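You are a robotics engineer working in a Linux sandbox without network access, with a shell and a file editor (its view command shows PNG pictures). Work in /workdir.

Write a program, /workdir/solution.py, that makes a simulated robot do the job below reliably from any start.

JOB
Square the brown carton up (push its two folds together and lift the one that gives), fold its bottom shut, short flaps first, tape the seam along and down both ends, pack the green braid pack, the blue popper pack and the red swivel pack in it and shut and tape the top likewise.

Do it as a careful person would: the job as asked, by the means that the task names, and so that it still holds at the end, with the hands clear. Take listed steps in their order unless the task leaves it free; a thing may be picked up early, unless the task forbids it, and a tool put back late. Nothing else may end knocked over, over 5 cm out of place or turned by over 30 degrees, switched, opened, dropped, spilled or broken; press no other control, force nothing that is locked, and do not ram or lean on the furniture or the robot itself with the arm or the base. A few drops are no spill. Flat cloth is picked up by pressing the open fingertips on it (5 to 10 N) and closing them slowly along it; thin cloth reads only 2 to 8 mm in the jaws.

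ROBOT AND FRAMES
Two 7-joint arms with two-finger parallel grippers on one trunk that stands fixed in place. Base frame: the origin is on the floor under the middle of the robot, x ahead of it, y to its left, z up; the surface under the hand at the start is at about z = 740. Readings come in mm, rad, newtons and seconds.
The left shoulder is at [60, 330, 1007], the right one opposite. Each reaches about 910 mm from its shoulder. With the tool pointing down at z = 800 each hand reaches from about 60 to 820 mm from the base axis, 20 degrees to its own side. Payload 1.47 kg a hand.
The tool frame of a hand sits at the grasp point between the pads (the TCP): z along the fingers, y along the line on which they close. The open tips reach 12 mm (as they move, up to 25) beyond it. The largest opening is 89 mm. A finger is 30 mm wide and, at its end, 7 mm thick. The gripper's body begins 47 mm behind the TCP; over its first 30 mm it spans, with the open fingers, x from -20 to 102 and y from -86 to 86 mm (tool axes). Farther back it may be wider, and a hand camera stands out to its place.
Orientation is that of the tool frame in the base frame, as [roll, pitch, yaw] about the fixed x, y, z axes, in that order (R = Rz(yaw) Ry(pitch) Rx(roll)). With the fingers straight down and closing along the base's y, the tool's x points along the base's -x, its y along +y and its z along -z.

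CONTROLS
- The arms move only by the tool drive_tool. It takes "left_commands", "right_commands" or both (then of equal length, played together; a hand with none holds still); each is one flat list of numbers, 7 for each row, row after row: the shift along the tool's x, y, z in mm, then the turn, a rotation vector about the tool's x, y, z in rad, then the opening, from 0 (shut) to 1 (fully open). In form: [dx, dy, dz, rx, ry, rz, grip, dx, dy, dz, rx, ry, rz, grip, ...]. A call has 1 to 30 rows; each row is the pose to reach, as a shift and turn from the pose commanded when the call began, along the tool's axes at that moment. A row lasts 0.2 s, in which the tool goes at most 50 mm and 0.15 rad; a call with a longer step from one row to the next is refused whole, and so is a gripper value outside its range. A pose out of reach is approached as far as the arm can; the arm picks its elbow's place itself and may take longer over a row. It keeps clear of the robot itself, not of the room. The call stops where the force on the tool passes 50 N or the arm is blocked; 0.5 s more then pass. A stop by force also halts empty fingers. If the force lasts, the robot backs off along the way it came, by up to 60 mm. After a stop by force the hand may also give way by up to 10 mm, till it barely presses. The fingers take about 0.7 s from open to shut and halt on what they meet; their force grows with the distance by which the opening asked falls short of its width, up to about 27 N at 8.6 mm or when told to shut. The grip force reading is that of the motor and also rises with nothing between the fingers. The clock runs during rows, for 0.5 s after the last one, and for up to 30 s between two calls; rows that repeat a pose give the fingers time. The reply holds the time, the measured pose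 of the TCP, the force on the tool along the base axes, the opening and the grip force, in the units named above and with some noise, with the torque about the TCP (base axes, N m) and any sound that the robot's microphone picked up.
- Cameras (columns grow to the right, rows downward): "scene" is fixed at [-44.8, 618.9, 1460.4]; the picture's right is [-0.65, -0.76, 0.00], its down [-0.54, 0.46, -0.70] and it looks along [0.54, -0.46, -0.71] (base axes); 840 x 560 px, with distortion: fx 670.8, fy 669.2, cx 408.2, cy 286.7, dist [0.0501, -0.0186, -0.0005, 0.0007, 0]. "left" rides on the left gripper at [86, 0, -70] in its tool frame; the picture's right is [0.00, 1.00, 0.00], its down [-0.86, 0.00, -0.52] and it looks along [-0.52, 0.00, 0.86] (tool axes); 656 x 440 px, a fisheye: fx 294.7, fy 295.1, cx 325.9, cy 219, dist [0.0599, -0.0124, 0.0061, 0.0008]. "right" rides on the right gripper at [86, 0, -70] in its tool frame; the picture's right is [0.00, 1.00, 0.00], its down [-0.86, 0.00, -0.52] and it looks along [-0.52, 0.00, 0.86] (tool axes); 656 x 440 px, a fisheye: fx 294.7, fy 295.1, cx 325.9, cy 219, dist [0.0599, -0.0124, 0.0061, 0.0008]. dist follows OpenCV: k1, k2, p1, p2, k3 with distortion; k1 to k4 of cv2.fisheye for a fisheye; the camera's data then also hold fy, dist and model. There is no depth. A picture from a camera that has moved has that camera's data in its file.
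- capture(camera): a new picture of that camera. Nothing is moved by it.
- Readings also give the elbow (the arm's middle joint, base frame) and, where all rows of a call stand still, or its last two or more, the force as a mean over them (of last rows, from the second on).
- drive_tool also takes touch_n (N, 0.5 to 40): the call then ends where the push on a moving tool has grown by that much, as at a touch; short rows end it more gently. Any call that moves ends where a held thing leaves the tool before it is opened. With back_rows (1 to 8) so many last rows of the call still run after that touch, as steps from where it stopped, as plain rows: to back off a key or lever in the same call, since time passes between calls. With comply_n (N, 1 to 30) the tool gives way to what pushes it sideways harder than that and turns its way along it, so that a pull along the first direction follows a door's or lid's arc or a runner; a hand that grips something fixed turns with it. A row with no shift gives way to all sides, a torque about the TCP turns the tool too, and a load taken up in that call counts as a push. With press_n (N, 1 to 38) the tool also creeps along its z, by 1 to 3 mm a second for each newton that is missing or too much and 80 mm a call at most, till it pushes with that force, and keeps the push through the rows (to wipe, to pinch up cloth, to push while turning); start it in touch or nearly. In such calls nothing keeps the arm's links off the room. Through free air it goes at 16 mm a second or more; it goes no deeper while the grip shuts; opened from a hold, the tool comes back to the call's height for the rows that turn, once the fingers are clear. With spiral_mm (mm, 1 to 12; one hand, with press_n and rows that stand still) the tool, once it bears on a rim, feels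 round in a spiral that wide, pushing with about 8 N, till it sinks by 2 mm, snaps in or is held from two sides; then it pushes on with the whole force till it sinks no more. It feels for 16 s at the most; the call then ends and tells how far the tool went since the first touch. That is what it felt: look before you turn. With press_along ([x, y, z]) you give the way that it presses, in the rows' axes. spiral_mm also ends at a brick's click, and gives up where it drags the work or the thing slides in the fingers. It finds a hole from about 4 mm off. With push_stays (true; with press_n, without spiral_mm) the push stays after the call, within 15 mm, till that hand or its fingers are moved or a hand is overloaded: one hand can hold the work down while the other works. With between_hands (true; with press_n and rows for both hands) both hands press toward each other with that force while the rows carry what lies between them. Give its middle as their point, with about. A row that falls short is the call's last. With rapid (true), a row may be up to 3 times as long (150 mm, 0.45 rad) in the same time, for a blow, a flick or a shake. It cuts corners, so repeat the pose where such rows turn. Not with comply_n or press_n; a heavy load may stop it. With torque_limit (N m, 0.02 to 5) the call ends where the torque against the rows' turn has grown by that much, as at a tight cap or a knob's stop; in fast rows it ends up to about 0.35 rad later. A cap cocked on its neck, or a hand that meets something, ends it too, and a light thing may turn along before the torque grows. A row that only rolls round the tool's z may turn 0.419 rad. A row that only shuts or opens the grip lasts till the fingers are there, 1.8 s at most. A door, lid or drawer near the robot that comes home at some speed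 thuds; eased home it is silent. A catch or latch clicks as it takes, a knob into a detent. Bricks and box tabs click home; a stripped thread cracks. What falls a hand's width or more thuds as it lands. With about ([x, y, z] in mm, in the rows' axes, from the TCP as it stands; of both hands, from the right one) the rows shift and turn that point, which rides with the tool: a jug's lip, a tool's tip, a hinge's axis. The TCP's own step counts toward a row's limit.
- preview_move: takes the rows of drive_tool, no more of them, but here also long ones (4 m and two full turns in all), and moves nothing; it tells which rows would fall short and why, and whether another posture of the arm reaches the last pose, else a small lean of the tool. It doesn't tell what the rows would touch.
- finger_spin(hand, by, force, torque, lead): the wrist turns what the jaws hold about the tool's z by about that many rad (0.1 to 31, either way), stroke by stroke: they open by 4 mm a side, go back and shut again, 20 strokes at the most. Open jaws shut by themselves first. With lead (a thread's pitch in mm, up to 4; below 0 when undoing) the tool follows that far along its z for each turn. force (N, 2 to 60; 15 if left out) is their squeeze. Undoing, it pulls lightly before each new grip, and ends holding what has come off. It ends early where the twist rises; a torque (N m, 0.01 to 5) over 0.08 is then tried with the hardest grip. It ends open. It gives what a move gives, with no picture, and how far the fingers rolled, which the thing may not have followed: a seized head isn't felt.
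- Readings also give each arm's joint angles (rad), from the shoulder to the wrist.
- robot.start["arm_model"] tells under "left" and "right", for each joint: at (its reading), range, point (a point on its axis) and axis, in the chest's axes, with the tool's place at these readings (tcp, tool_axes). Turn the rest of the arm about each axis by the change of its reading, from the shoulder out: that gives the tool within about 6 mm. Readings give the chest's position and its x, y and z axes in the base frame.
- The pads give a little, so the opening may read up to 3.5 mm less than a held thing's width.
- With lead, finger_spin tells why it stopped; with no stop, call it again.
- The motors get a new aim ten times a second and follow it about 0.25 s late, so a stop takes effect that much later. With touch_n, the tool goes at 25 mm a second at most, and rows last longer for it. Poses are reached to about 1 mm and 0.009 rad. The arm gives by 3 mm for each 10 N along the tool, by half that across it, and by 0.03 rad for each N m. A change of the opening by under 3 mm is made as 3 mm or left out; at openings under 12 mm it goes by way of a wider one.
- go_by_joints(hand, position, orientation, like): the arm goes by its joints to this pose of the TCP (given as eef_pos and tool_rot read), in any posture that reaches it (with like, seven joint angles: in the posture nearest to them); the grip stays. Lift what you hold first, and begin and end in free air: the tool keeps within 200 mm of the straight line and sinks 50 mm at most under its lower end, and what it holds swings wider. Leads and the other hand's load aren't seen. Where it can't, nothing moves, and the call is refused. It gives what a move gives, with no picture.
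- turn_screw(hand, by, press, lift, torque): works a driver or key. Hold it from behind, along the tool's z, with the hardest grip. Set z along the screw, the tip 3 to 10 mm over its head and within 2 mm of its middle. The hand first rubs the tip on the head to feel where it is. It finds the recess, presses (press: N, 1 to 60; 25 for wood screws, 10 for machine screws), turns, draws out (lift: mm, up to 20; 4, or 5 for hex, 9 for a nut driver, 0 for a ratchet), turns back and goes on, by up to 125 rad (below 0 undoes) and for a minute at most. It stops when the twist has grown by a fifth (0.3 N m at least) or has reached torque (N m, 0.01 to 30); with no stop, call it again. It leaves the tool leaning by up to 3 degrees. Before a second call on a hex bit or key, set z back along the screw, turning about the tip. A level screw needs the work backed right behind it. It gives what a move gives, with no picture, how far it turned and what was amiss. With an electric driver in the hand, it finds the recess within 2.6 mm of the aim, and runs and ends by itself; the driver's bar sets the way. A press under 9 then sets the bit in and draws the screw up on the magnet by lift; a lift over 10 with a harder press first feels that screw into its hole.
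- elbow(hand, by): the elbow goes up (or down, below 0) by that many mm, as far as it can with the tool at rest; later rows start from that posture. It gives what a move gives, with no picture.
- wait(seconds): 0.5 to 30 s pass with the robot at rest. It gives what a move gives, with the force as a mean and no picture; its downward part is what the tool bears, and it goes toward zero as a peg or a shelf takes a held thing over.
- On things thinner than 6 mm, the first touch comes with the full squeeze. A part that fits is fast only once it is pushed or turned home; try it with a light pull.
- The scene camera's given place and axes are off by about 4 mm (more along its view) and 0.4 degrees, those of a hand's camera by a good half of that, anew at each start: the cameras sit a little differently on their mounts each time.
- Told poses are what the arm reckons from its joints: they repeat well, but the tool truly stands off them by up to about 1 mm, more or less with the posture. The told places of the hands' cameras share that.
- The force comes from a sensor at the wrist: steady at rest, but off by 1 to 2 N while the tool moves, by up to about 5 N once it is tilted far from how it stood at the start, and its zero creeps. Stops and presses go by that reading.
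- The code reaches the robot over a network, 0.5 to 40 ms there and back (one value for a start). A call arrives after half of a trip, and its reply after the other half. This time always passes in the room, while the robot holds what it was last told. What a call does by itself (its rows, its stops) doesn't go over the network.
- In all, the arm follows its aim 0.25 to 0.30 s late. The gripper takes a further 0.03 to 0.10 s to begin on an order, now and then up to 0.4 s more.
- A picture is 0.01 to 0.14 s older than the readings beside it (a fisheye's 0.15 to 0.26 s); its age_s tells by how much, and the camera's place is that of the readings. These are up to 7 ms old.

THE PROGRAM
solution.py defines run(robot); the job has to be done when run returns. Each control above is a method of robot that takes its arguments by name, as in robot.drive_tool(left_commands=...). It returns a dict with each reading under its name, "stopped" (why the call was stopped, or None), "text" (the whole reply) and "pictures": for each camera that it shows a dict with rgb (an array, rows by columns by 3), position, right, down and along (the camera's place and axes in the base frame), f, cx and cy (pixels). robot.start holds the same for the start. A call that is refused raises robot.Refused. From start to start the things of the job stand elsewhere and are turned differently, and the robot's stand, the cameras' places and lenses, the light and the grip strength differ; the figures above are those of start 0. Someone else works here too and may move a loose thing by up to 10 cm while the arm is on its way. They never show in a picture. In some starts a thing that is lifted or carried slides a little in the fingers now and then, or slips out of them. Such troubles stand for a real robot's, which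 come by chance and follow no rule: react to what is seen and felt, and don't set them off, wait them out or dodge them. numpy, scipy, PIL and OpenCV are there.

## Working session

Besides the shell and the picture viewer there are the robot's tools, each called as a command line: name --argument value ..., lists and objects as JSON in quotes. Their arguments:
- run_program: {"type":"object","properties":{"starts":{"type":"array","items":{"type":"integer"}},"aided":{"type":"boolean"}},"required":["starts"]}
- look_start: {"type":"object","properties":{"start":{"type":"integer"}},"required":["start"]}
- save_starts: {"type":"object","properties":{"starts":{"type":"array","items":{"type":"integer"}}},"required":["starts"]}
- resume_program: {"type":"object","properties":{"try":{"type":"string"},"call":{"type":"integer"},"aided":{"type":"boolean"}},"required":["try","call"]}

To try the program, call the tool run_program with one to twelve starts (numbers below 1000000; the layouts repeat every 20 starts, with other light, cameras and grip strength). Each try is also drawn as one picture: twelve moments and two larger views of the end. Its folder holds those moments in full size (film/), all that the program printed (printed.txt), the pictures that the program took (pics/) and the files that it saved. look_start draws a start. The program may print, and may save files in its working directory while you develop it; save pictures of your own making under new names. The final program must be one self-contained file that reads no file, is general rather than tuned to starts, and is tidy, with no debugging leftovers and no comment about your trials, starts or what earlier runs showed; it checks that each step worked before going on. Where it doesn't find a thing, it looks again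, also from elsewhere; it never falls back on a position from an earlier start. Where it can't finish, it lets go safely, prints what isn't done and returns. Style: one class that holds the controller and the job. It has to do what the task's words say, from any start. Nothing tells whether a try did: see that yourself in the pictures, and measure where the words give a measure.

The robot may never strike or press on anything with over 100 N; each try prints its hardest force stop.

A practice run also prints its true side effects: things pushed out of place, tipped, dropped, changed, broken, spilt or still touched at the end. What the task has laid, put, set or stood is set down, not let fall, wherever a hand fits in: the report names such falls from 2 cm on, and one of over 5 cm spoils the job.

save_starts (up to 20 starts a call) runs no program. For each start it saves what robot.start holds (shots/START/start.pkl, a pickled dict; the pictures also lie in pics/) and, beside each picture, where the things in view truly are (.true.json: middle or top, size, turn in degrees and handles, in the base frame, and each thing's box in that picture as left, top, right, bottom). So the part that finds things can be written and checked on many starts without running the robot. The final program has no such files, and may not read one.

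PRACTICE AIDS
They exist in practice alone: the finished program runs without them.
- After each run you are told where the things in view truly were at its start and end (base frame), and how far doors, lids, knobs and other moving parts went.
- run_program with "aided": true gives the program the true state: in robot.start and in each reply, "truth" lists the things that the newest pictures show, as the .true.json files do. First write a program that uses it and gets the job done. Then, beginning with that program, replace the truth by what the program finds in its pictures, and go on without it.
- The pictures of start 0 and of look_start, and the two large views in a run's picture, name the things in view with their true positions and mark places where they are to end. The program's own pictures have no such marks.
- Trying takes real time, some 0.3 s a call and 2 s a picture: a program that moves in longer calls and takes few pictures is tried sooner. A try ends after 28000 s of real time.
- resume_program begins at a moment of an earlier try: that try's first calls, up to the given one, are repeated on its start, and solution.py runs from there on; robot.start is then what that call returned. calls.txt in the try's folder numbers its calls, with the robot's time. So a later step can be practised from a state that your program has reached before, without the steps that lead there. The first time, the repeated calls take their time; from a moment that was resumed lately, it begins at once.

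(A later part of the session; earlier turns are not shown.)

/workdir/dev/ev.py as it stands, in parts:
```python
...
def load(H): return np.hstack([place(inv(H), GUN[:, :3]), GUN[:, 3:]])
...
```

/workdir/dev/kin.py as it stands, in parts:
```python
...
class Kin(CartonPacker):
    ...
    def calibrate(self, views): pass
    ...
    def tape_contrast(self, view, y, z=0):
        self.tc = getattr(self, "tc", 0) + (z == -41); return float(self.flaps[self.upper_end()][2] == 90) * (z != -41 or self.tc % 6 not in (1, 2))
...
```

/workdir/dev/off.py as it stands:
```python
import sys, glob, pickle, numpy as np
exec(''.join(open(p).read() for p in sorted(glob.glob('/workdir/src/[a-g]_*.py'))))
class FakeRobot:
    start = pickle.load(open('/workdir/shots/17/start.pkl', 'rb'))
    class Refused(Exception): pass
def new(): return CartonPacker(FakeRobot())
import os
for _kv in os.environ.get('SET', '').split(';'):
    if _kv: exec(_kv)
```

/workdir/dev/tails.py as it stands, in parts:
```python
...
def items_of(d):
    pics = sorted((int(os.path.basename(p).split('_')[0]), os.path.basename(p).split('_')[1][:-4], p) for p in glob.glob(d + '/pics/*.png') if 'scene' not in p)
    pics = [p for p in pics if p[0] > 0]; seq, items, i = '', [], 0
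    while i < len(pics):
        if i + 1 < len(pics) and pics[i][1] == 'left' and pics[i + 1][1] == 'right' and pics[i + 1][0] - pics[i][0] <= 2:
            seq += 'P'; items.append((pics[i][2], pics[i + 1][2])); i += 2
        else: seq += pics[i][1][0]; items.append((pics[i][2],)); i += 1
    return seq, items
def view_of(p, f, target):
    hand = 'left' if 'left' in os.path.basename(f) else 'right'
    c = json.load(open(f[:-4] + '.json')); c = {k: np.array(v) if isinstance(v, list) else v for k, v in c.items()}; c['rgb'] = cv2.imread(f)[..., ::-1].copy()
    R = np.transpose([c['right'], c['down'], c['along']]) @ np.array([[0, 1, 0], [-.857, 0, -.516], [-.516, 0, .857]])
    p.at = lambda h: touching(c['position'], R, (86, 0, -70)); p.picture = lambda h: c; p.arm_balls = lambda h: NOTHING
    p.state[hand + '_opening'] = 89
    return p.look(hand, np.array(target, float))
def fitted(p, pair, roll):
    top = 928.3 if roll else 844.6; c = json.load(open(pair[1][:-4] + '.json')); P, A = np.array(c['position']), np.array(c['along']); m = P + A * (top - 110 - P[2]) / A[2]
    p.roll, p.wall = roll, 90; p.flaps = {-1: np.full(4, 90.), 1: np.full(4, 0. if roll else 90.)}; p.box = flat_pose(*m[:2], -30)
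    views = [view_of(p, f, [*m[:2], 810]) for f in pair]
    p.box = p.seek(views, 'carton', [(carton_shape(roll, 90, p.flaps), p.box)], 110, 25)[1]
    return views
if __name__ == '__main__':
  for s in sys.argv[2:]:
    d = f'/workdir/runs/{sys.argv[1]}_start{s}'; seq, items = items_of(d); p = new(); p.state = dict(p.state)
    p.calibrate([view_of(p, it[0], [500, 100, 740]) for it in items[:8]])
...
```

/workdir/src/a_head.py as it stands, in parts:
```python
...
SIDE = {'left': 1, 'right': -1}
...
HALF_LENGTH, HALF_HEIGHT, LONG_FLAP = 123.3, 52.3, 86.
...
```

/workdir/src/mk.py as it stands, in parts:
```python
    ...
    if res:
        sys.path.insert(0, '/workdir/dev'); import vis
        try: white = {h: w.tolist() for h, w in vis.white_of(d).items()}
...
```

run_program --starts '[49,50,51,52,53,54,55,56,57,58]' --aided false

```text
start 49: the program ran to its end; ended at 1223 s after 718 calls; force stops 0; side effects: none; picture: runs/060_start49/film.png
truly, at the start (base frame, mm): brown carton middle [499.0, 184.0, 742.0], turned -102.0 degrees; green braid pack middle [645.0, -353.0, 769.0], turned -128.0 degrees; brown carton inside top [456.0, 194.0, 828.0], turned -102.0 degrees; blue popper pack middle [574.0, -298.0, 770.0], turned -128.0 degrees; red swivel pack middle [503.0, -243.0, 767.0], turned -128.0 degrees; brown carton back wall middle [464.0, 18.0, 752.0], turned to 178.0 degrees (shut 90.0, open 0.0); brown carton right bottom flap middle [369.0, 2.0, 745.0], turned to -0.0 degrees (shut 90.0, open 0.0); brown carton left bottom flap middle [419.0, 237.0, 749.0], turned to 0.0 degrees (shut 90.0, open 0.0); brown carton back top flap middle [556.0, -1.0, 752.0], turned to 0.0 degrees (shut 90.0, open 0.0); brown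 carton front bottom flap middle [408.0, 204.0, 742.0], turned to 0.0 degrees (shut 90.0, open 0.0); brown carton back bottom flap middle [372.0, 38.0, 752.0], turned to 0.0 degrees (shut 90.0, open 0.0); brown carton left wall middle [507.0, 219.0, 749.0], turned to 2.0 degrees (shut 90.0, open 0.0); order board middle [574.0, -298.0, 747.0], turned -128.0 degrees; brown carton left top flap middle [595.0, 200.0, 749.0], turned to 0.0 degrees (shut 90.0, open 0.0); brown carton front top flap middle [591.0, 165.0, 742.0], turned to 0.0 degrees (shut 90.0, open 0.0); red tape gun middle [520.0, 473.0, 769.0], turned -2.0 degrees
truly, at the end (base frame, mm): brown carton middle [526.0, 59.0, 792.0], turned -120.0 degrees; brown carton left wall middle [511.0, 208.0, 792.0], turned to 89.7 degrees (shut 90.0, open 0.0); brown carton left top flap middle [489.0, 170.0, 839.0], turned to 90.0 degrees (shut 90.0, open 0.0); red tape gun middle [525.0, 478.0, 769.0], turned -4.0 degrees; brown carton right top flap middle [411.0, 34.0, 839.0], turned to 90.0 degrees (shut 90.0, open 0.0); brown carton right wall middle [390.0, -4.0, 792.0], turned to 89.7 degrees (shut 90.0, open 0.0); brown carton front top flap middle [488.0, 81.0, 843.0], turned to 90.3 degrees (shut 90.0, open 0.0); order board middle [574.0, -298.0, 747.0], turned -128.0 degrees; brown carton back top flap middle [412.0, 123.0, 843.0], turned to 90.2 degrees (shut 90.0, open 0.0); brown carton back wall middle [375.0, 145.0, 792.0], turned to 90.3 degrees (shut 90.0, open 0.0); carton leaflet middle [812.0, 139.0, 873.0], turned -81.0 degrees
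truly, parts that move: brown carton back wall turns from 90 (shut) to 0 (open) degrees: 178 at the start, 45.7 to 178 on the way, 90.3 at the end; brown carton right bottom flap turns from 90 (shut) to 0 (open) degrees: -0 at the start, -0 to 122 on the way, 89.7 at the end; brown carton left bottom flap turns from 90 (shut) to 0 (open) degrees: 0 at the start, 0 to 124.2 on the way, 89.7 at the end; brown carton back top flap turns from 90 (shut) to 0 (open) degrees: 0 at the start, -1.5 to 90.3 on the way, 90.2 at the end; brown carton front bottom flap turns from 90 (shut) to 0 (open) degrees: 0 at the start, -1.7 to 90.3 on the way, 90 at the end; brown carton back bottom flap turns from 90 (shut) to 0 (open) degrees: 0 at the start, 0 to 90.3 on the way, 90 at the end; brown carton left wall turns from 90 (shut) to 0 (open) degrees: 2 at the start, 2 to 134.3 on the way, 89.7 at the end; brown carton left top flap turns from 90 (shut) to 0 (open) degrees: 0 at the start, 0 to 123.2 on the way, 90 at the end
The carton is packed and taped.

start 50: the program ran to its end; ended at 1323 s after 796 calls; force stops 0; side effects: none; picture: runs/060_start50/film.png
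truly, at the start (base frame, mm): green braid pack middle [522.0, -296.0, 769.0], turned -91.0 degrees; brown carton inside top [442.0, 157.0, 828.0], turned -116.0 degrees; blue popper pack middle [432.0, -294.0, 770.0], turned -91.0 degrees; red swivel pack middle [342.0, -292.0, 767.0], turned -91.0 degrees; brown carton left bottom flap middle [417.0, 208.0, 749.0], turned to 0.0 degrees (shut 90.0, open 0.0); brown carton left wall middle [498.0, 168.0, 749.0], turned to 2.0 degrees (shut 90.0, open 0.0); brown carton front bottom flap middle [398.0, 178.0, 742.0], turned to 0.0 degrees (shut 90.0, open 0.0); brown carton left top flap middle [579.0, 129.0, 749.0], turned to 0.0 degrees (shut 90.0, open 0.0); order board middle [432.0, -294.0, 747.0], turned -91.0 degrees; brown carton front top flap middle [567.0, 95.0, 742.0], turned to 0.0 degrees (shut 90.0, open 0.0); brown carton back wall middle [407.0, -16.0, 752.0], turned to 178.0 degrees (shut 90.0, open 0.0); brown carton back bottom flap middle [323.0, 26.0, 752.0], turned to 0.0 degrees (shut 90.0, open 0.0); brown carton right bottom flap middle [311.0, -7.0, 745.0], turned to -0.0 degrees (shut 90.0, open 0.0); brown carton right wall middle [392.0, -47.0, 745.0], turned to 2.0 degrees (shut 90.0, open 0.0); brown carton back top flap middle [492.0, -57.0, 752.0], turned to 0.0 degrees (shut 90.0, open 0.0); brown carton right top flap middle [473.0, -87.0, 745.0], turned to -0.0 degrees (shut 90.0, open 0.0)
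truly, at the end (base frame, mm): brown carton middle [513.0, 41.0, 792.0], turned -120.0 degrees; red tape gun middle [503.0, 462.0, 769.0], turned -10.0 degrees; brown carton right top flap middle [399.0, 17.0, 839.0], turned to 90.0 degrees (shut 90.0, open 0.0); brown carton right wall middle [377.0, -21.0, 792.0], turned to 89.9 degrees (shut 90.0, open 0.0); order board middle [432.0, -294.0, 747.0], turned -91.0 degrees; brown carton front top flap middle [476.0, 63.0, 843.0], turned to 90.3 degrees (shut 90.0, open 0.0); brown carton back top flap middle [400.0, 106.0, 843.0], turned to 90.1 degrees (shut 90.0, open 0.0); brown carton left wall middle [499.0, 190.0, 792.0], turned to 89.9 degrees (shut 90.0, open 0.0); brown carton left top flap middle [478.0, 152.0, 839.0], turned to 90.0 degrees (shut 90.0, open 0.0); brown carton back wall middle [363.0, 128.0, 792.0], turned to 90.1 degrees (shut 90.0, open 0.0); carton leaflet middle [756.0, 0.0, 873.0], turned -92.0 degrees
truly, parts that move: brown carton left bottom flap turns from 90 (shut) to 0 (open) degrees: 0 at the start, 0 to 122.5 on the way, 89.7 at the end; brown carton left wall turns from 90 (shut) to 0 (open) degrees: 2 at the start, 2 to 134.5 on the way, 89.9 at the end; brown carton front bottom flap turns from 90 (shut) to 0 (open) degrees: 0 at the start, -2.3 to 90.3 on the way, 90 at the end; brown carton left top flap turns from 90 (shut) to 0 (open) degrees: 0 at the start, 0 to 122.5 on the way, 90 at the end; brown carton front top flap turns from 90 (shut) to 0 (open) degrees: 0 at the start, -1.5 to 90.3 on the way, 90.3 at the end; brown carton back wall turns from 90 (shut) to 0 (open) degrees: 178 at the start, 45.5 to 178 on the way, 90.1 at the end; brown carton back bottom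 flap turns from 90 (shut) to 0 (open) degrees: 0 at the start, 0 to 90.3 on the way, 90 at the end; brown carton right bottom flap turns from 90 (shut) to 0 (open) degrees: -0 at the start, -0 to 123.3 on the way, 89.7 at the end
The carton is packed and taped.

start 51: the program ran to its end; ended at 1228 s after 723 calls; force stops 0; side effects: none; picture: runs/060_start51/film.png
truly, at the start (base frame, mm): green braid pack middle [615.0, -22.0, 769.0], turned -8.0 degrees; brown carton inside top [526.0, 329.0, 828.0], turned -86.0 degrees; blue popper pack middle [602.0, -111.0, 770.0], turned -8.0 degrees; red swivel pack middle [589.0, -200.0, 767.0], turned -8.0 degrees; order board middle [602.0, -111.0, 747.0], turned -8.0 degrees; brown carton back bottom flap middle [489.0, 156.0, 752.0], turned to 0.0 degrees (shut 90.0, open 0.0); brown carton left bottom flap middle [478.0, 360.0, 749.0], turned to 0.0 degrees (shut 90.0, open 0.0); brown carton back wall middle [583.0, 163.0, 752.0], turned to 178.0 degrees (shut 90.0, open 0.0); brown carton front bottom flap middle [477.0, 325.0, 742.0], turned to 0.0 degrees (shut 90.0, open 0.0); brown carton left wall middle [568.0, 367.0, 749.0], turned to 2.0 degrees (shut 90.0, open 0.0); brown carton back top flap middle [676.0, 170.0, 752.0], turned to 0.0 degrees (shut 90.0, open 0.0); brown carton left top flap middle [657.0, 374.0, 749.0], turned to 0.0 degrees (shut 90.0, open 0.0); red tape gun middle [579.0, 575.0, 769.0], turned 0.0 degrees; brown carton front top flap middle [664.0, 339.0, 742.0], turned to 0.0 degrees (shut 90.0, open 0.0)
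truly, at the end (base frame, mm): brown carton middle [573.0, 164.0, 792.0], turned -120.0 degrees; brown carton left wall middle [559.0, 313.0, 792.0], turned to 89.6 degrees (shut 90.0, open 0.0); red tape gun middle [577.0, 573.0, 769.0], turned -2.0 degrees; brown carton left top flap middle [538.0, 275.0, 839.0], turned to 90.0 degrees (shut 90.0, open 0.0); brown carton right top flap middle [459.0, 139.0, 839.0], turned to 90.0 degrees (shut 90.0, open 0.0); brown carton right wall middle [437.0, 102.0, 792.0], turned to 89.6 degrees (shut 90.0, open 0.0); order board middle [602.0, -111.0, 747.0], turned -8.0 degrees; brown carton front top flap middle [536.0, 186.0, 843.0], turned to 90.3 degrees (shut 90.0, open 0.0); brown carton back top flap middle [460.0, 229.0, 843.0], turned to 90.2 degrees (shut 90.0, open 0.0); brown carton back wall middle [423.0, 250.0, 792.0], turned to 90.4 degrees (shut 90.0, open 0.0); carton leaflet middle [859.0, 245.0, 873.0], turned -83.0 degrees
truly, parts that move: brown carton back bottom flap turns from 90 (shut) to 0 (open) degrees: 0 at the start, 0 to 90.3 on the way, 90 at the end; brown carton left bottom flap turns from 90 (shut) to 0 (open) degrees: 0 at the start, 0 to 123.2 on the way, 89.7 at the end; brown carton back wall turns from 90 (shut) to 0 (open) degrees: 178 at the start, 45 to 178 on the way, 90.4 at the end; brown carton front bottom flap turns from 90 (shut) to 0 (open) degrees: 0 at the start, -2.2 to 90.3 on the way, 90 at the end; brown carton left wall turns from 90 (shut) to 0 (open) degrees: 2 at the start, 2 to 135 on the way, 89.6 at the end; brown carton back top flap turns from 90 (shut) to 0 (open) degrees: 0 at the start, -1.3 to 90.3 on the way, 90.2 at the end; brown carton left top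 flap turns from 90 (shut) to 0 (open) degrees: 0 at the start, 0 to 122.2 on the way, 90 at the end; brown carton front top flap turns from 90 (shut) to 0 (open) degrees: 0 at the start, -1.4 to 90.3 on the way, 90.3 at the end
The carton is packed and taped.

start 52: the program ran to its end; ended at 1785 s after 1079 calls; force stops 0; side effects: none; picture: runs/060_start52/film.png
truly, at the start (base frame, mm): green braid pack middle [507.0, -273.0, 769.0], turned -114.0 degrees; brown carton inside top [372.0, 218.0, 828.0], turned -94.0 degrees; blue popper pack middle [425.0, -236.0, 770.0], turned -114.0 degrees; red swivel pack middle [343.0, -199.0, 767.0], turned -114.0 degrees; brown carton left wall middle [419.0, 250.0, 749.0], turned to 2.0 degrees (shut 90.0, open 0.0); brown carton left top flap middle [509.0, 244.0, 749.0], turned to 0.0 degrees (shut 90.0, open 0.0); brown carton front top flap middle [511.0, 209.0, 742.0], turned to 0.0 degrees (shut 90.0, open 0.0); brown carton left bottom flap middle [330.0, 256.0, 749.0], turned to 0.0 degrees (shut 90.0, open 0.0); brown carton front bottom flap middle [323.0, 222.0, 742.0], turned to 0.0 degrees (shut 90.0, open 0.0); red tape gun middle [425.0, 500.0, 769.0], turned 10.0 degrees; brown carton back wall middle [406.0, 46.0, 752.0], turned to 178.0 degrees (shut 90.0, open 0.0); carton leaflet middle [705.0, 150.0, 873.0], turned -90.0 degrees; brown carton back bottom flap middle [312.0, 52.0, 752.0], turned to 0.0 degrees (shut 90.0, open 0.0); brown carton back top flap middle [499.0, 40.0, 752.0], turned to 0.0 degrees (shut 90.0, open 0.0); order board middle [425.0, -236.0, 747.0], turned -114.0 degrees
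truly, at the end (base frame, mm): brown carton middle [483.0, 58.0, 792.0], turned -121.0 degrees; red tape gun middle [426.0, 498.0, 769.0], turned 9.0 degrees; order board middle [425.0, -236.0, 747.0], turned -114.0 degrees; brown carton right wall middle [344.0, -4.0, 792.0], turned to 87.9 degrees (shut 90.0, open 0.0); brown carton right top flap middle [365.0, 34.0, 839.0], turned to 90.0 degrees (shut 90.0, open 0.0); brown carton front top flap middle [446.0, 81.0, 843.0], turned to 90.3 degrees (shut 90.0, open 0.0); brown carton back top flap middle [368.0, 121.0, 843.0], turned to 90.2 degrees (shut 90.0, open 0.0); brown carton left wall middle [470.0, 205.0, 792.0], turned to 87.9 degrees (shut 90.0, open 0.0); brown carton left top flap middle [449.0, 167.0, 839.0], turned to 90.0 degrees (shut 90.0, open 0.0); brown carton back wall middle [331.0, 143.0, 792.0], turned to 92.1 degrees (shut 90.0, open 0.0); carton leaflet middle [708.0, 140.0, 873.0], turned -90.0 degrees
truly, parts that move: brown carton left wall turns from 90 (shut) to 0 (open) degrees: 2 at the start, 2 to 134.6 on the way, 87.9 at the end; brown carton left top flap turns from 90 (shut) to 0 (open) degrees: 0 at the start, 0 to 122.4 on the way, 90 at the end; brown carton front top flap turns from 90 (shut) to 0 (open) degrees: 0 at the start, -1.4 to 90.3 on the way, 90.3 at the end; brown carton left bottom flap turns from 90 (shut) to 0 (open) degrees: 0 at the start, 0 to 123.4 on the way, 89.7 at the end; brown carton front bottom flap turns from 90 (shut) to 0 (open) degrees: 0 at the start, -0.2 to 90.3 on the way, 90 at the end; brown carton back wall turns from 90 (shut) to 0 (open) degrees: 178 at the start, 45.4 to 178 on the way, 92.1 at the end; brown carton back bottom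 flap turns from 90 (shut) to 0 (open) degrees: 0 at the start, 0 to 90.3 on the way, 90 at the end; brown carton back top flap turns from 90 (shut) to 0 (open) degrees: 0 at the start, -1.4 to 90.3 on the way, 90.2 at the end
The carton is packed and taped.

start 53: the program ran to its end; ended at 1283 s after 753 calls; force stops 0; side effects: none; picture: runs/060_start53/film.png
truly, at the start (base frame, mm): brown carton middle [477.0, 196.0, 742.0], turned -84.0 degrees; green braid pack middle [387.0, -321.0, 769.0], turned 115.0 degrees; brown carton inside top [433.0, 191.0, 828.0], turned -84.0 degrees; blue popper pack middle [468.0, -283.0, 770.0], turned 115.0 degrees; red swivel pack middle [550.0, -245.0, 767.0], turned 115.0 degrees; brown carton left wall middle [473.0, 231.0, 749.0], turned to 2.0 degrees (shut 90.0, open 0.0); brown carton left bottom flap middle [384.0, 221.0, 749.0], turned to 0.0 degrees (shut 90.0, open 0.0); brown carton front bottom flap middle [384.0, 186.0, 742.0], turned to 0.0 degrees (shut 90.0, open 0.0); brown carton left top flap middle [563.0, 241.0, 749.0], turned to 0.0 degrees (shut 90.0, open 0.0); brown carton front top flap middle [570.0, 206.0, 742.0], turned to 0.0 degrees (shut 90.0, open 0.0); brown carton back wall middle [495.0, 27.0, 752.0], turned to 178.0 degrees (shut 90.0, open 0.0); brown carton back bottom flap middle [402.0, 17.0, 752.0], turned to 0.0 degrees (shut 90.0, open 0.0); brown carton back top flap middle [588.0, 37.0, 752.0], turned to 0.0 degrees (shut 90.0, open 0.0); order board middle [468.0, -283.0, 747.0], turned 115.0 degrees; brown carton right top flap middle [588.0, 2.0, 745.0], turned to -0.0 degrees (shut 90.0, open 0.0); red tape gun middle [506.0, 479.0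, 769.0], turned 34.0 degrees
truly, at the end (base frame, mm): brown carton middle [525.0, 58.0, 792.0], turned -120.0 degrees; red tape gun middle [507.0, 477.0, 769.0], turned 34.0 degrees; brown carton right top flap middle [411.0, 34.0, 839.0], turned to 90.0 degrees (shut 90.0, open 0.0); brown carton right wall middle [389.0, -4.0, 792.0], turned to 89.9 degrees (shut 90.0, open 0.0); order board middle [468.0, -283.0, 747.0], turned 115.0 degrees; brown carton front top flap middle [488.0, 80.0, 843.0], turned to 90.3 degrees (shut 90.0, open 0.0); brown carton left wall middle [511.0, 207.0, 792.0], turned to 89.9 degrees (shut 90.0, open 0.0); brown carton left top flap middle [490.0, 170.0, 839.0], turned to 90.0 degrees (shut 90.0, open 0.0); brown carton back top flap middle [412.0, 124.0, 843.0], turned to 90.2 degrees (shut 90.0, open 0.0); brown carton back wall middle [375.0, 145.0, 792.0], turned to 90.1 degrees (shut 90.0, open 0.0); carton leaflet middle [754.0, 83.0, 873.0], turned -91.0 degrees
truly, parts that move: brown carton left wall turns from 90 (shut) to 0 (open) degrees: 2 at the start, 2 to 135 on the way, 89.9 at the end; brown carton left bottom flap turns from 90 (shut) to 0 (open) degrees: 0 at the start, 0 to 121.9 on the way, 89.7 at the end; brown carton front bottom flap turns from 90 (shut) to 0 (open) degrees: 0 at the start, -1.9 to 90.3 on the way, 90 at the end; brown carton left top flap turns from 90 (shut) to 0 (open) degrees: 0 at the start, 0 to 122 on the way, 90 at the end; brown carton front top flap turns from 90 (shut) to 0 (open) degrees: 0 at the start, -1.4 to 90.3 on the way, 90.3 at the end; brown carton back wall turns from 90 (shut) to 0 (open) degrees: 178 at the start, 45 to 178 on the way, 90.1 at the end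; brown carton back bottom flap turns from 90 (shut) to 0 (open) degrees: 0 at the start, 0 to 90.3 on the way, 90 at the end; brown carton back top flap turns from 90 (shut) to 0 (open) degrees: 0 at the start, -1.8 to 90.3 on the way, 90.2 at the end
The carton is packed and taped.

start 54: the program ran to its end; ended at 1238 s after 722 calls; force stops 0; side effects: none; picture: runs/060_start54/film.png
truly, at the start (base frame, mm): brown carton middle [615.0, 285.0, 742.0], turned -90.0 degrees; green braid pack middle [609.0, -109.0, 769.0], turned -8.0 degrees; brown carton inside top [570.0, 285.0, 828.0], turned -90.0 degrees; blue popper pack middle [597.0, -198.0, 770.0], turned -8.0 degrees; red swivel pack middle [585.0, -287.0, 767.0], turned -8.0 degrees; brown carton front bottom flap middle [521.0, 285.0, 742.0], turned to 0.0 degrees (shut 90.0, open 0.0); brown carton left bottom flap middle [525.0, 320.0, 749.0], turned to 0.0 degrees (shut 90.0, open 0.0); brown carton back bottom flap middle [521.0, 115.0, 752.0], turned to 0.0 degrees (shut 90.0, open 0.0); brown carton left wall middle [615.0, 320.0, 749.0], turned to 2.0 degrees (shut 90.0, open 0.0); brown carton back wall middle [615.0, 115.0, 752.0], turned to 178.0 degrees (shut 90.0, open 0.0); order board middle [597.0, -198.0, 747.0], turned -8.0 degrees; brown carton left top flap middle [705.0, 320.0, 749.0], turned to 0.0 degrees (shut 90.0, open 0.0)
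truly, at the end (base frame, mm): brown carton middle [623.0, 80.0, 792.0], turned -120.0 degrees; order board middle [597.0, -198.0, 747.0], turned -8.0 degrees; brown carton left wall middle [608.0, 229.0, 792.0], turned to 89.8 degrees (shut 90.0, open 0.0); brown carton right top flap middle [508.0, 55.0, 839.0], turned to 90.0 degrees (shut 90.0, open 0.0); brown carton left top flap middle [587.0, 191.0, 839.0], turned to 90.0 degrees (shut 90.0, open 0.0); brown carton right wall middle [487.0, 18.0, 792.0], turned to 89.8 degrees (shut 90.0, open 0.0); red tape gun middle [624.0, 549.0, 769.0], turned 8.0 degrees; brown carton front top flap middle [585.0, 102.0, 843.0], turned to 90.3 degrees (shut 90.0, open 0.0); brown carton back top flap middle [509.0, 145.0, 843.0], turned to 90.2 degrees (shut 90.0, open 0.0); brown carton back wall middle [472.0, 166.0, 792.0], turned to 90.2 degrees (shut 90.0, open 0.0); carton leaflet middle [905.0, 200.0, 873.0], turned -90.0 degrees
truly, parts that move: brown carton front bottom flap turns from 90 (shut) to 0 (open) degrees: 0 at the start, -1.6 to 90.3 on the way, 90 at the end; brown carton left bottom flap turns from 90 (shut) to 0 (open) degrees: 0 at the start, 0 to 121.5 on the way, 89.7 at the end; brown carton back bottom flap turns from 90 (shut) to 0 (open) degrees: 0 at the start, 0 to 90.3 on the way, 90 at the end; brown carton left wall turns from 90 (shut) to 0 (open) degrees: 2 at the start, 2 to 135 on the way, 89.8 at the end; brown carton back wall turns from 90 (shut) to 0 (open) degrees: 178 at the start, 45 to 178 on the way, 90.2 at the end; brown carton left top flap turns from 90 (shut) to 0 (open) degrees: 0 at the start, 0 to 121.2 on the way, 90 at the end; brown carton right top flap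 turns from 90 (shut) to 0 (open) degrees: -0 at the start, -0.1 to 121 on the way, 90 at the end; brown carton back top flap turns from 90 (shut) to 0 (open) degrees: 0 at the start, -1.4 to 90.3 on the way, 90.2 at the end
The carton is packed and taped.

start 55: the program ran to its end; ended at 1272 s after 758 calls; force stops 0; side effects: none; picture: runs/060_start55/film.png
truly, at the start (base frame, mm): brown carton middle [486.0, 145.0, 742.0], turned -90.0 degrees; green braid pack middle [510.0, -227.0, 769.0], turned 8.0 degrees; brown carton inside top [442.0, 145.0, 828.0], turned -90.0 degrees; blue popper pack middle [522.0, -316.0, 770.0], turned 8.0 degrees; red swivel pack middle [534.0, -405.0, 767.0], turned 8.0 degrees; brown carton left bottom flap middle [396.0, 181.0, 749.0], turned to 0.0 degrees (shut 90.0, open 0.0); brown carton left wall middle [486.0, 181.0, 749.0], turned to 2.0 degrees (shut 90.0, open 0.0); brown carton front bottom flap middle [393.0, 146.0, 742.0], turned to 0.0 degrees (shut 90.0, open 0.0); brown carton left top flap middle [576.0, 181.0, 749.0], turned to 0.0 degrees (shut 90.0, open 0.0); brown carton front top flap middle [580.0, 145.0, 742.0], turned to 0.0 degrees (shut 90.0, open 0.0); order board middle [522.0, -316.0, 747.0], turned 8.0 degrees; brown carton back wall middle [486.0, -24.0, 752.0], turned to 178.0 degrees (shut 90.0, open 0.0); brown carton back bottom flap middle [393.0, -24.0, 752.0], turned to 0.0 degrees (shut 90.0, open 0.0); brown carton right bottom flap middle [396.0, -60.0, 745.0], turned to -0.0 degrees (shut 90.0, open 0.0); brown carton back top flap middle [580.0, -24.0, 752.0], turned to 0.0 degrees (shut 90.0, open 0.0); red tape gun middle [524.0, 395.0, 769.0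], turned 17.0 degrees
truly, at the end (base frame, mm): brown carton middle [527.0, 40.0, 792.0], turned -120.0 degrees; red tape gun middle [525.0, 395.0, 769.0], turned 16.0 degrees; brown carton left wall middle [513.0, 189.0, 792.0], turned to 89.9 degrees (shut 90.0, open 0.0); brown carton right top flap middle [413.0, 15.0, 839.0], turned to 90.0 degrees (shut 90.0, open 0.0); brown carton right wall middle [391.0, -22.0, 792.0], turned to 89.9 degrees (shut 90.0, open 0.0); brown carton left top flap middle [491.0, 151.0, 839.0], turned to 90.0 degrees (shut 90.0, open 0.0); order board middle [522.0, -316.0, 747.0], turned 8.0 degrees; brown carton front top flap middle [490.0, 61.0, 843.0], turned to 90.3 degrees (shut 90.0, open 0.0); brown carton back top flap middle [414.0, 105.0, 843.0], turned to 90.2 degrees (shut 90.0, open 0.0); brown carton back wall middle [377.0, 127.0, 792.0], turned to 90.1 degrees (shut 90.0, open 0.0); brown carton back bottom flap middle [414.0, 105.0, 742.0], turned to 90.0 degrees (shut 90.0, open 0.0); carton leaflet middle [783.0, 39.0, 873.0], turned -89.0 degrees
truly, parts that move: brown carton left bottom flap turns from 90 (shut) to 0 (open) degrees: 0 at the start, 0 to 122.5 on the way, 89.7 at the end; brown carton left wall turns from 90 (shut) to 0 (open) degrees: 2 at the start, 2 to 134.9 on the way, 89.9 at the end; brown carton front bottom flap turns from 90 (shut) to 0 (open) degrees: 0 at the start, -2.1 to 90.3 on the way, 90 at the end; brown carton left top flap turns from 90 (shut) to 0 (open) degrees: 0 at the start, 0 to 121.8 on the way, 90 at the end; brown carton front top flap turns from 90 (shut) to 0 (open) degrees: 0 at the start, -1.5 to 90.3 on the way, 90.3 at the end; brown carton back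 wall turns from 90 (shut) to 0 (open) degrees: 178 at the start, 45.1 to 178 on the way, 90.1 at the end; brown carton back bottom flap turns from 90 (shut) to 0 (open) degrees: 0 at the start, 0 to 90.3 on the way, 90 at the end; brown carton right bottom flap turns from 90 (shut) to 0 (open) degrees: -0 at the start, -0 to 122.7 on the way, 89.7 at the end
The carton is packed and taped.

start 56: the program ran to its end; ended at 1221 s after 709 calls; force stops 0; side effects: none; picture: runs/060_start56/film.png
truly, at the start (base frame, mm): brown carton middle [529.0, 252.0, 742.0], turned -89.0 degrees; green braid pack middle [508.0, -306.0, 769.0], turned 141.0 degrees; brown carton inside top [484.0, 251.0, 828.0], turned -89.0 degrees; blue popper pack middle [564.0, -236.0, 770.0], turned 141.0 degrees; red swivel pack middle [620.0, -166.0, 767.0], turned 141.0 degrees; brown carton left bottom flap middle [439.0, 286.0, 749.0], turned to 0.0 degrees (shut 90.0, open 0.0); brown carton front bottom flap middle [435.0, 251.0, 742.0], turned to 0.0 degrees (shut 90.0, open 0.0); brown carton left wall middle [529.0, 287.0, 749.0], turned to 2.0 degrees (shut 90.0, open 0.0); brown carton back bottom flap middle [437.0, 81.0, 752.0], turned to 0.0 degrees (shut 90.0, open 0.0); brown carton back wall middle [530.0, 82.0, 752.0], turned to 178.0 degrees (shut 90.0, open 0.0); brown carton left top flap middle [619.0, 288.0, 749.0], turned to 0.0 degrees (shut 90.0, open 0.0); brown carton front top flap middle [623.0, 252.0, 742.0], turned to 0.0 degrees (shut 90.0, open 0.0); brown carton back top flap middle [624.0, 83.0, 752.0], turned to 0.0 degrees (shut 90.0, open 0.0); order board middle [564.0, -236.0, 747.0], turned 141.0 degrees; red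 tape gun middle [575.0, 500.0, 769.0], turned 10.0 degrees
truly, at the end (base frame, mm): brown carton middle [573.0, 59.0, 792.0], turned -121.0 degrees; brown carton left wall middle [560.0, 208.0, 792.0], turned to 89.5 degrees (shut 90.0, open 0.0); brown carton left top flap middle [538.0, 170.0, 839.0], turned to 90.0 degrees (shut 90.0, open 0.0); brown carton right top flap middle [458.0, 35.0, 839.0], turned to 90.0 degrees (shut 90.0, open 0.0); brown carton right wall middle [436.0, -2.0, 792.0], turned to 89.5 degrees (shut 90.0, open 0.0); order board middle [564.0, -236.0, 747.0], turned 141.0 degrees; red tape gun middle [569.0, 499.0, 769.0], turned 7.0 degrees; brown carton front top flap middle [536.0, 81.0, 843.0], turned to 90.3 degrees (shut 90.0, open 0.0); brown carton back top flap middle [460.0, 124.0, 843.0], turned to 90.2 degrees (shut 90.0, open 0.0); brown carton back wall middle [423.0, 146.0, 792.0], turned to 90.5 degrees (shut 90.0, open 0.0); carton leaflet middle [855.0, 150.0, 873.0], turned -90.0 degrees
truly, parts that move: brown carton left bottom flap turns from 90 (shut) to 0 (open) degrees: 0 at the start, 0 to 122 on the way, 89.7 at the end; brown carton front bottom flap turns from 90 (shut) to 0 (open) degrees: 0 at the start, -2.5 to 90.3 on the way, 90 at the end; brown carton left wall turns from 90 (shut) to 0 (open) degrees: 2 at the start, 2 to 134.9 on the way, 89.5 at the end; brown carton back bottom flap turns from 90 (shut) to 0 (open) degrees: 0 at the start, 0 to 90.3 on the way, 90 at the end; brown carton back wall turns from 90 (shut) to 0 (open) degrees: 178 at the start, 45.1 to 178 on the way, 90.5 at the end; brown carton left top flap turns from 90 (shut) to 0 (open) degrees: 0 at the start, 0 to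 120.8 on the way, 90 at the end; brown carton front top flap turns from 90 (shut) to 0 (open) degrees: 0 at the start, -1.4 to 90.3 on the way, 90.3 at the end; brown carton back top flap turns from 90 (shut) to 0 (open) degrees: 0 at the start, -2.6 to 90.3 on the way, 90.2 at the end
The carton is packed and taped.

start 57: the program ran to its end; ended at 1292 s after 743 calls; force stops 0; side effects: none; picture: runs/060_start57/film.png
truly, at the start (base frame, mm): brown carton middle [460.0, 193.0, 742.0], turned -82.0 degrees; green braid pack middle [383.0, -242.0, 769.0], turned 54.0 degrees; brown carton inside top [416.0, 188.0, 828.0], turned -82.0 degrees; blue popper pack middle [456.0, -295.0, 770.0], turned 54.0 degrees; red swivel pack middle [529.0, -347.0, 767.0], turned 54.0 degrees; brown carton left bottom flap middle [366.0, 216.0, 749.0], turned to 0.0 degrees (shut 90.0, open 0.0); brown carton left wall middle [455.0, 228.0, 749.0], turned to 2.0 degrees (shut 90.0, open 0.0); brown carton front bottom flap middle [367.0, 181.0, 742.0], turned to 0.0 degrees (shut 90.0, open 0.0); brown carton back bottom flap middle [389.0, 13.0, 752.0], turned to 0.0 degrees (shut 90.0, open 0.0); brown carton left top flap middle [544.0, 240.0, 749.0], turned to 0.0 degrees (shut 90.0, open 0.0); brown carton front top flap middle [553.0, 206.0, 742.0], turned to 0.0 degrees (shut 90.0, open 0.0); brown carton back wall middle [482.0, 25.0, 752.0], turned to 178.0 degrees (shut 90.0, open 0.0); order board middle [456.0, -295.0, 747.0], turned 54.0 degrees; red tape gun middle [460.0, 447.0, 769.0], turned 7.0 degrees; brown carton back top flap middle [575.0, 38.0, 752.0], turned to 0.0 degrees (shut 90.0, open 0.0)
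truly, at the end (base frame, mm): brown carton middle [525.0, 57.0, 792.0], turned -120.0 degrees; red tape gun middle [461.0, 446.0, 769.0], turned 7.0 degrees; brown carton right top flap middle [411.0, 33.0, 839.0], turned to 90.0 degrees (shut 90.0, open 0.0); brown carton right wall middle [389.0, -5.0, 792.0], turned to 89.9 degrees (shut 90.0, open 0.0); order board middle [456.0, -295.0, 747.0], turned 54.0 degrees; brown carton front top flap middle [488.0, 79.0, 843.0], turned to 90.3 degrees (shut 90.0, open 0.0); brown carton left wall middle [512.0, 206.0, 792.0], turned to 89.9 degrees (shut 90.0, open 0.0); brown carton left top flap middle [490.0, 169.0, 839.0], turned to 90.0 degrees (shut 90.0, open 0.0); brown carton back top flap middle [413.0, 123.0, 843.0], turned to 90.1 degrees (shut 90.0, open 0.0); brown carton back wall middle [375.0, 144.0, 792.0], turned to 90.1 degrees (shut 90.0, open 0.0); carton leaflet middle [757.0, 60.0, 873.0], turned -90.0 degrees
truly, parts that move: brown carton left bottom flap turns from 90 (shut) to 0 (open) degrees: 0 at the start, 0 to 122.6 on the way, 89.7 at the end; brown carton left wall turns from 90 (shut) to 0 (open) degrees: 2 at the start, 2 to 134.5 on the way, 89.9 at the end; brown carton front bottom flap turns from 90 (shut) to 0 (open) degrees: 0 at the start, -2 to 90.3 on the way, 90 at the end; brown carton back bottom flap turns from 90 (shut) to 0 (open) degrees: 0 at the start, 0 to 90.3 on the way, 90 at the end; brown carton left top flap turns from 90 (shut) to 0 (open) degrees: 0 at the start, 0 to 122.7 on the way, 90 at the end; brown carton front top flap turns from 90 (shut) to 0 (open) degrees: 0 at the start, -1.4 to 90.3 on the way, 90.3 at the end; brown carton back wall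 turns from 90 (shut) to 0 (open) degrees: 178 at the start, 45.5 to 178 on the way, 90.1 at the end; brown carton back top flap turns from 90 (shut) to 0 (open) degrees: 0 at the start, -1.5 to 90.3 on the way, 90.1 at the end
The carton is packed and taped.

start 58: the program ran to its end; ended at 1260 s after 749 calls; force stops 0; side effects: none; picture: runs/060_start58/film.png
truly, at the start (base frame, mm): green braid pack middle [534.0, -170.0, 769.0], turned -105.0 degrees; brown carton inside top [370.0, 285.0, 828.0], turned -90.0 degrees; blue popper pack middle [447.0, -148.0, 770.0], turned -105.0 degrees; red swivel pack middle [360.0, -125.0, 767.0], turned -105.0 degrees; order board middle [447.0, -148.0, 747.0], turned -105.0 degrees; brown carton left wall middle [415.0, 320.0, 749.0], turned to 2.0 degrees (shut 90.0, open 0.0); brown carton left top flap middle [505.0, 320.0, 749.0], turned to 0.0 degrees (shut 90.0, open 0.0); brown carton front top flap middle [509.0, 285.0, 742.0], turned to 0.0 degrees (shut 90.0, open 0.0); brown carton right wall middle [415.0, 80.0, 745.0], turned to 2.0 degrees (shut 90.0, open 0.0); brown carton right top flap middle [505.0, 80.0, 745.0], turned to -0.0 degrees (shut 90.0, open 0.0); brown carton left bottom flap middle [325.0, 320.0, 749.0], turned to 0.0 degrees (shut 90.0, open 0.0); brown carton back wall middle [415.0, 115.0, 752.0], turned to 178.0 degrees (shut 90.0, open 0.0); brown carton back top flap middle [509.0, 115.0, 752.0], turned to 0.0 degrees (shut 90.0, open 0.0); brown carton front bottom flap middle [321.0, 285.0, 742.0], turned to 0.0 degrees (shut 90.0, open 0.0); brown carton right bottom flap middle [325.0, 80.0, 745.0], turned to -0.0 degrees (shut 90.0, open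 0.0); brown carton back bottom flap middle [321.0, 115.0, 752.0], turned to 0.0 degrees (shut 90.0, open 0.0)
truly, at the end (base frame, mm): brown carton middle [483.0, 99.0, 792.0], turned -120.0 degrees; red tape gun middle [425.0, 548.0, 769.0], turned 9.0 degrees; order board middle [447.0, -148.0, 747.0], turned -105.0 degrees; brown carton right top flap middle [368.0, 74.0, 839.0], turned to 90.0 degrees (shut 90.0, open 0.0); brown carton right wall middle [346.0, 36.0, 792.0], turned to 89.8 degrees (shut 90.0, open 0.0); brown carton front top flap middle [445.0, 120.0, 843.0], turned to 90.3 degrees (shut 90.0, open 0.0); brown carton back top flap middle [369.0, 164.0, 843.0], turned to 90.2 degrees (shut 90.0, open 0.0); brown carton left wall middle [468.0, 248.0, 792.0], turned to 89.8 degrees (shut 90.0, open 0.0); brown carton left top flap middle [446.0, 210.0, 839.0], turned to 90.0 degrees (shut 90.0, open 0.0); brown carton back wall middle [332.0, 185.0, 792.0], turned to 90.2 degrees (shut 90.0, open 0.0); carton leaflet middle [705.0, 200.0, 873.0], turned -90.0 degrees
truly, parts that move: brown carton left wall turns from 90 (shut) to 0 (open) degrees: 2 at the start, 2 to 134.8 on the way, 89.8 at the end; brown carton left top flap turns from 90 (shut) to 0 (open) degrees: 0 at the start, 0 to 123.5 on the way, 90 at the end; brown carton front top flap turns from 90 (shut) to 0 (open) degrees: 0 at the start, -1.4 to 90.3 on the way, 90.3 at the end; brown carton right wall turns from 90 (shut) to 0 (open) degrees: 2 at the start, 2 to 134.8 on the way, 89.8 at the end; brown carton right top flap turns from 90 (shut) to 0 (open) degrees: -0 at the start, -0 to 122.6 on the way, 90 at the end; brown carton left bottom flap turns from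 90 (shut) to 0 (open) degrees: 0 at the start, 0 to 124.9 on the way, 89.7 at the end; brown carton back wall turns from 90 (shut) to 0 (open) degrees: 178 at the start, 45.2 to 178 on the way, 90.2 at the end; brown carton back top flap turns from 90 (shut) to 0 (open) degrees: 0 at the start, -1.7 to 90.3 on the way, 90.2 at the end
The carton is packed and taped.
```

```bash
cd /workdir; cat > dev/sheet2.py <<'EOF'
"""Per try: bottom tape (both ends), packs inside, top tape (both ends); the looks are told by the left camera's height."""
import sys, json
sys.path.insert(0, '/workdir/dev')
from tails import *
def low_pairs(items):
    out = {180: [], 0: []}
    for k, it in enumerate(items):
        if len(it) == 2:
            c = json.load(open(it[0][:-4] + '.json')); z = c['position'][2]
            for roll, top in ((180, 928.3), (0, 844.6)):
                if min(abs(z - top - 190), abs(z - top - 160)) < 2.5 and -.75 < c['along'][2] < -.55: out[roll].append(k)
    return out
if __name__ == '__main__':
    rows = []
    for s in sys.argv[3:]:
        d = f'/workdir/runs/{sys.argv[1]}_start{s}'; seq, items = items_of(d); low = low_pairs(items)
        packs = [m.end() - 1 for m in re.finditer('rrPP', seq)]
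        print(s, seq, low)
        sel = [*items[low[180][-1]], items[packs[-1]][1], *items[low[0][-1]]]; tiles = []
        for f in sel:
            im = cv2.resize(cv2.imread(f)[70:330, 185:475], (261, 234), interpolation=cv2.INTER_AREA)
            cv2.putText(im, f'{s} ' + os.path.basename(f)[:-4], (3, 14), 0, .45, (0, 255, 255), 1); tiles.append(im)
        rows.append(np.hstack(tiles))
        p = new(); p.state = dict(p.state); p.calibrate([view_of(p, it[0], [500, 100, 740]) for it in items[:8]])
        for roll in (180, 0):
            views = fitted(p, items[low[roll][-1]], roll); zs = np.arange(-10, -96, -2); say = []
            for v in views:
                c = np.array([p.tape_contrast(v, SIDE[v['hand']] * HALF_LENGTH, z) for z in zs]); bare = zs[c < c[:10].mean() / 2]
                say.append('%s tail %s (%.2f)' % (v['hand'], -bare[0] if len(bare) else 'whole wall', c[:15].min()))
            print('   ', 'top' if not roll else 'bottom', *say, 'lid %.2f' % min(max(p.tape_contrast(v, y) for v in views) for y in range(-115, 116, 10)), sep=' | ', flush=True)
    cv2.imwrite(sys.argv[2], np.vstack(rows))
EOF
export OMP_NUM_THREADS=1; cd dev; python3 sheet2.py 060 /workdir/tmp/sheet060a.png 49 50 51 52 53; python3 sheet2.py 060 /workdir/tmp/sheet060b.png 54 55 56 57 58
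```

```text
49 rrrrllllPPPPPPPPPPPllPrlrrlllPPPPPPPrrPPrrPPrrPPPPPPPPPllPrlrrlllP {180: [29], 0: [65]}
    | bottom | left tail 62 (0.68) | right tail 60 (0.50) | lid 0.60
    | top | left tail whole wall (0.75) | right tail whole wall (0.44) | lid 0.60
50 rrrrllllPPPPPPPPPPPlllPPllPrlrrlllPPPPPPPrrPPrrPPrrPPPPPPPPPllPrlrrlllPlll {180: [34], 0: [70]}
    | bottom | left tail 60 (0.70) | right tail 60 (0.54) | lid 0.62
    | top | left tail whole wall (0.65) | right tail whole wall (0.59) | lid 0.65
51 rrrrllllPPPPPPPPPPPPPllPrlrrlllPPPPPPPrrPPrrPPrrrrPPPPPPPPPllPrlrrlllP {180: [31], 0: [69]}
    | bottom | left tail 60 (0.67) | right tail 60 (0.62) | lid 0.69
    | top | left tail whole wall (0.70) | right tail whole wall (0.62) | lid 0.67
52 rrrrllllPPPPPPPPPlllPPllPrrlrrllrrlllllllllllPPlllrrlllPPPPPPPPrrrrllPrrrrrPPrrPPrrPPPPPPPPPllPrlrrrlrrlllllrrrlllPlll {180: [45, 46, 55], 0: [114]}
    | bottom | left tail 62 (0.67) | right tail 58 (0.69) | lid 0.69
    | top | left tail whole wall (0.66) | right tail whole wall (0.71) | lid 0.60
53 rrrrllllPPPPPPPPPlllPPllPrlrrlllPPPPPPPrrPPrrPPrrPPPPPPPPPllPrlrrlllPlll {180: [32], 0: [68]}
    | bottom | left tail 62 (0.65) | right tail 60 (0.54) | lid 0.62
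    | top | left tail whole wall (0.66) | right tail whole wall (0.63) | lid 0.59
54 rrrrllllPPPPPPPPPPPllPrlrrlllPPPPPPPrrPPrrPPrrrrrPPPPPPPPPllPrlrrlllP {180: [29], 0: [68]}
    | bottom | left tail 60 (0.67) | right tail 60 (0.45) | lid 0.64
    | top | left tail whole wall (0.68) | right tail whole wall (0.43) | lid 0.61
55 rrrrllllPPPPPPPPPPlllPPllPrlrrlllPPPPPPPrrPPrrPPrrPPPPPPPPPllPrlrrlllPlll {180: [33], 0: [69]}
    | bottom | left tail 60 (0.69) | right tail 60 (0.47) | lid 0.61
    | top | left tail whole wall (0.69) | right tail whole wall (0.42) | lid 0.62
56 rrrrllllPPPPPPPPPPPllPrlrrlllPPPPPPPrrPPrrPPrrPPPPPPPPPllPrlrrlllP {180: [29], 0: [65]}
    | bottom | left tail 60 (0.70) | right tail 60 (0.43) | lid 0.62
    | top | left tail whole wall (0.65) | right tail whole wall (0.39) | lid 0.61
57 rrrrllllPPPPPPPPPlllPPllPrlrrlllPPPPPPPrrPPrrPPrrPPPPPPPPPllPrlrrlllPlll {180: [32], 0: [68]}
    | bottom | left tail 60 (0.74) | right tail 60 (0.55) | lid 0.64
    | top | left tail whole wall (0.70) | right tail whole wall (0.66) | lid 0.65
58 rrrrllllPPPPPPPPPlllPPllPrlrrlllPPPPPPPrrPPrrPPrrPPPPPPPPPllPrlrrlllPlll {180: [32], 0: [68]}
    | bottom | left tail 62 (0.47) | right tail 58 (0.81) | lid 0.64
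    | top | left tail whole wall (0.70) | right tail whole wall (0.69) | lid 0.62
```

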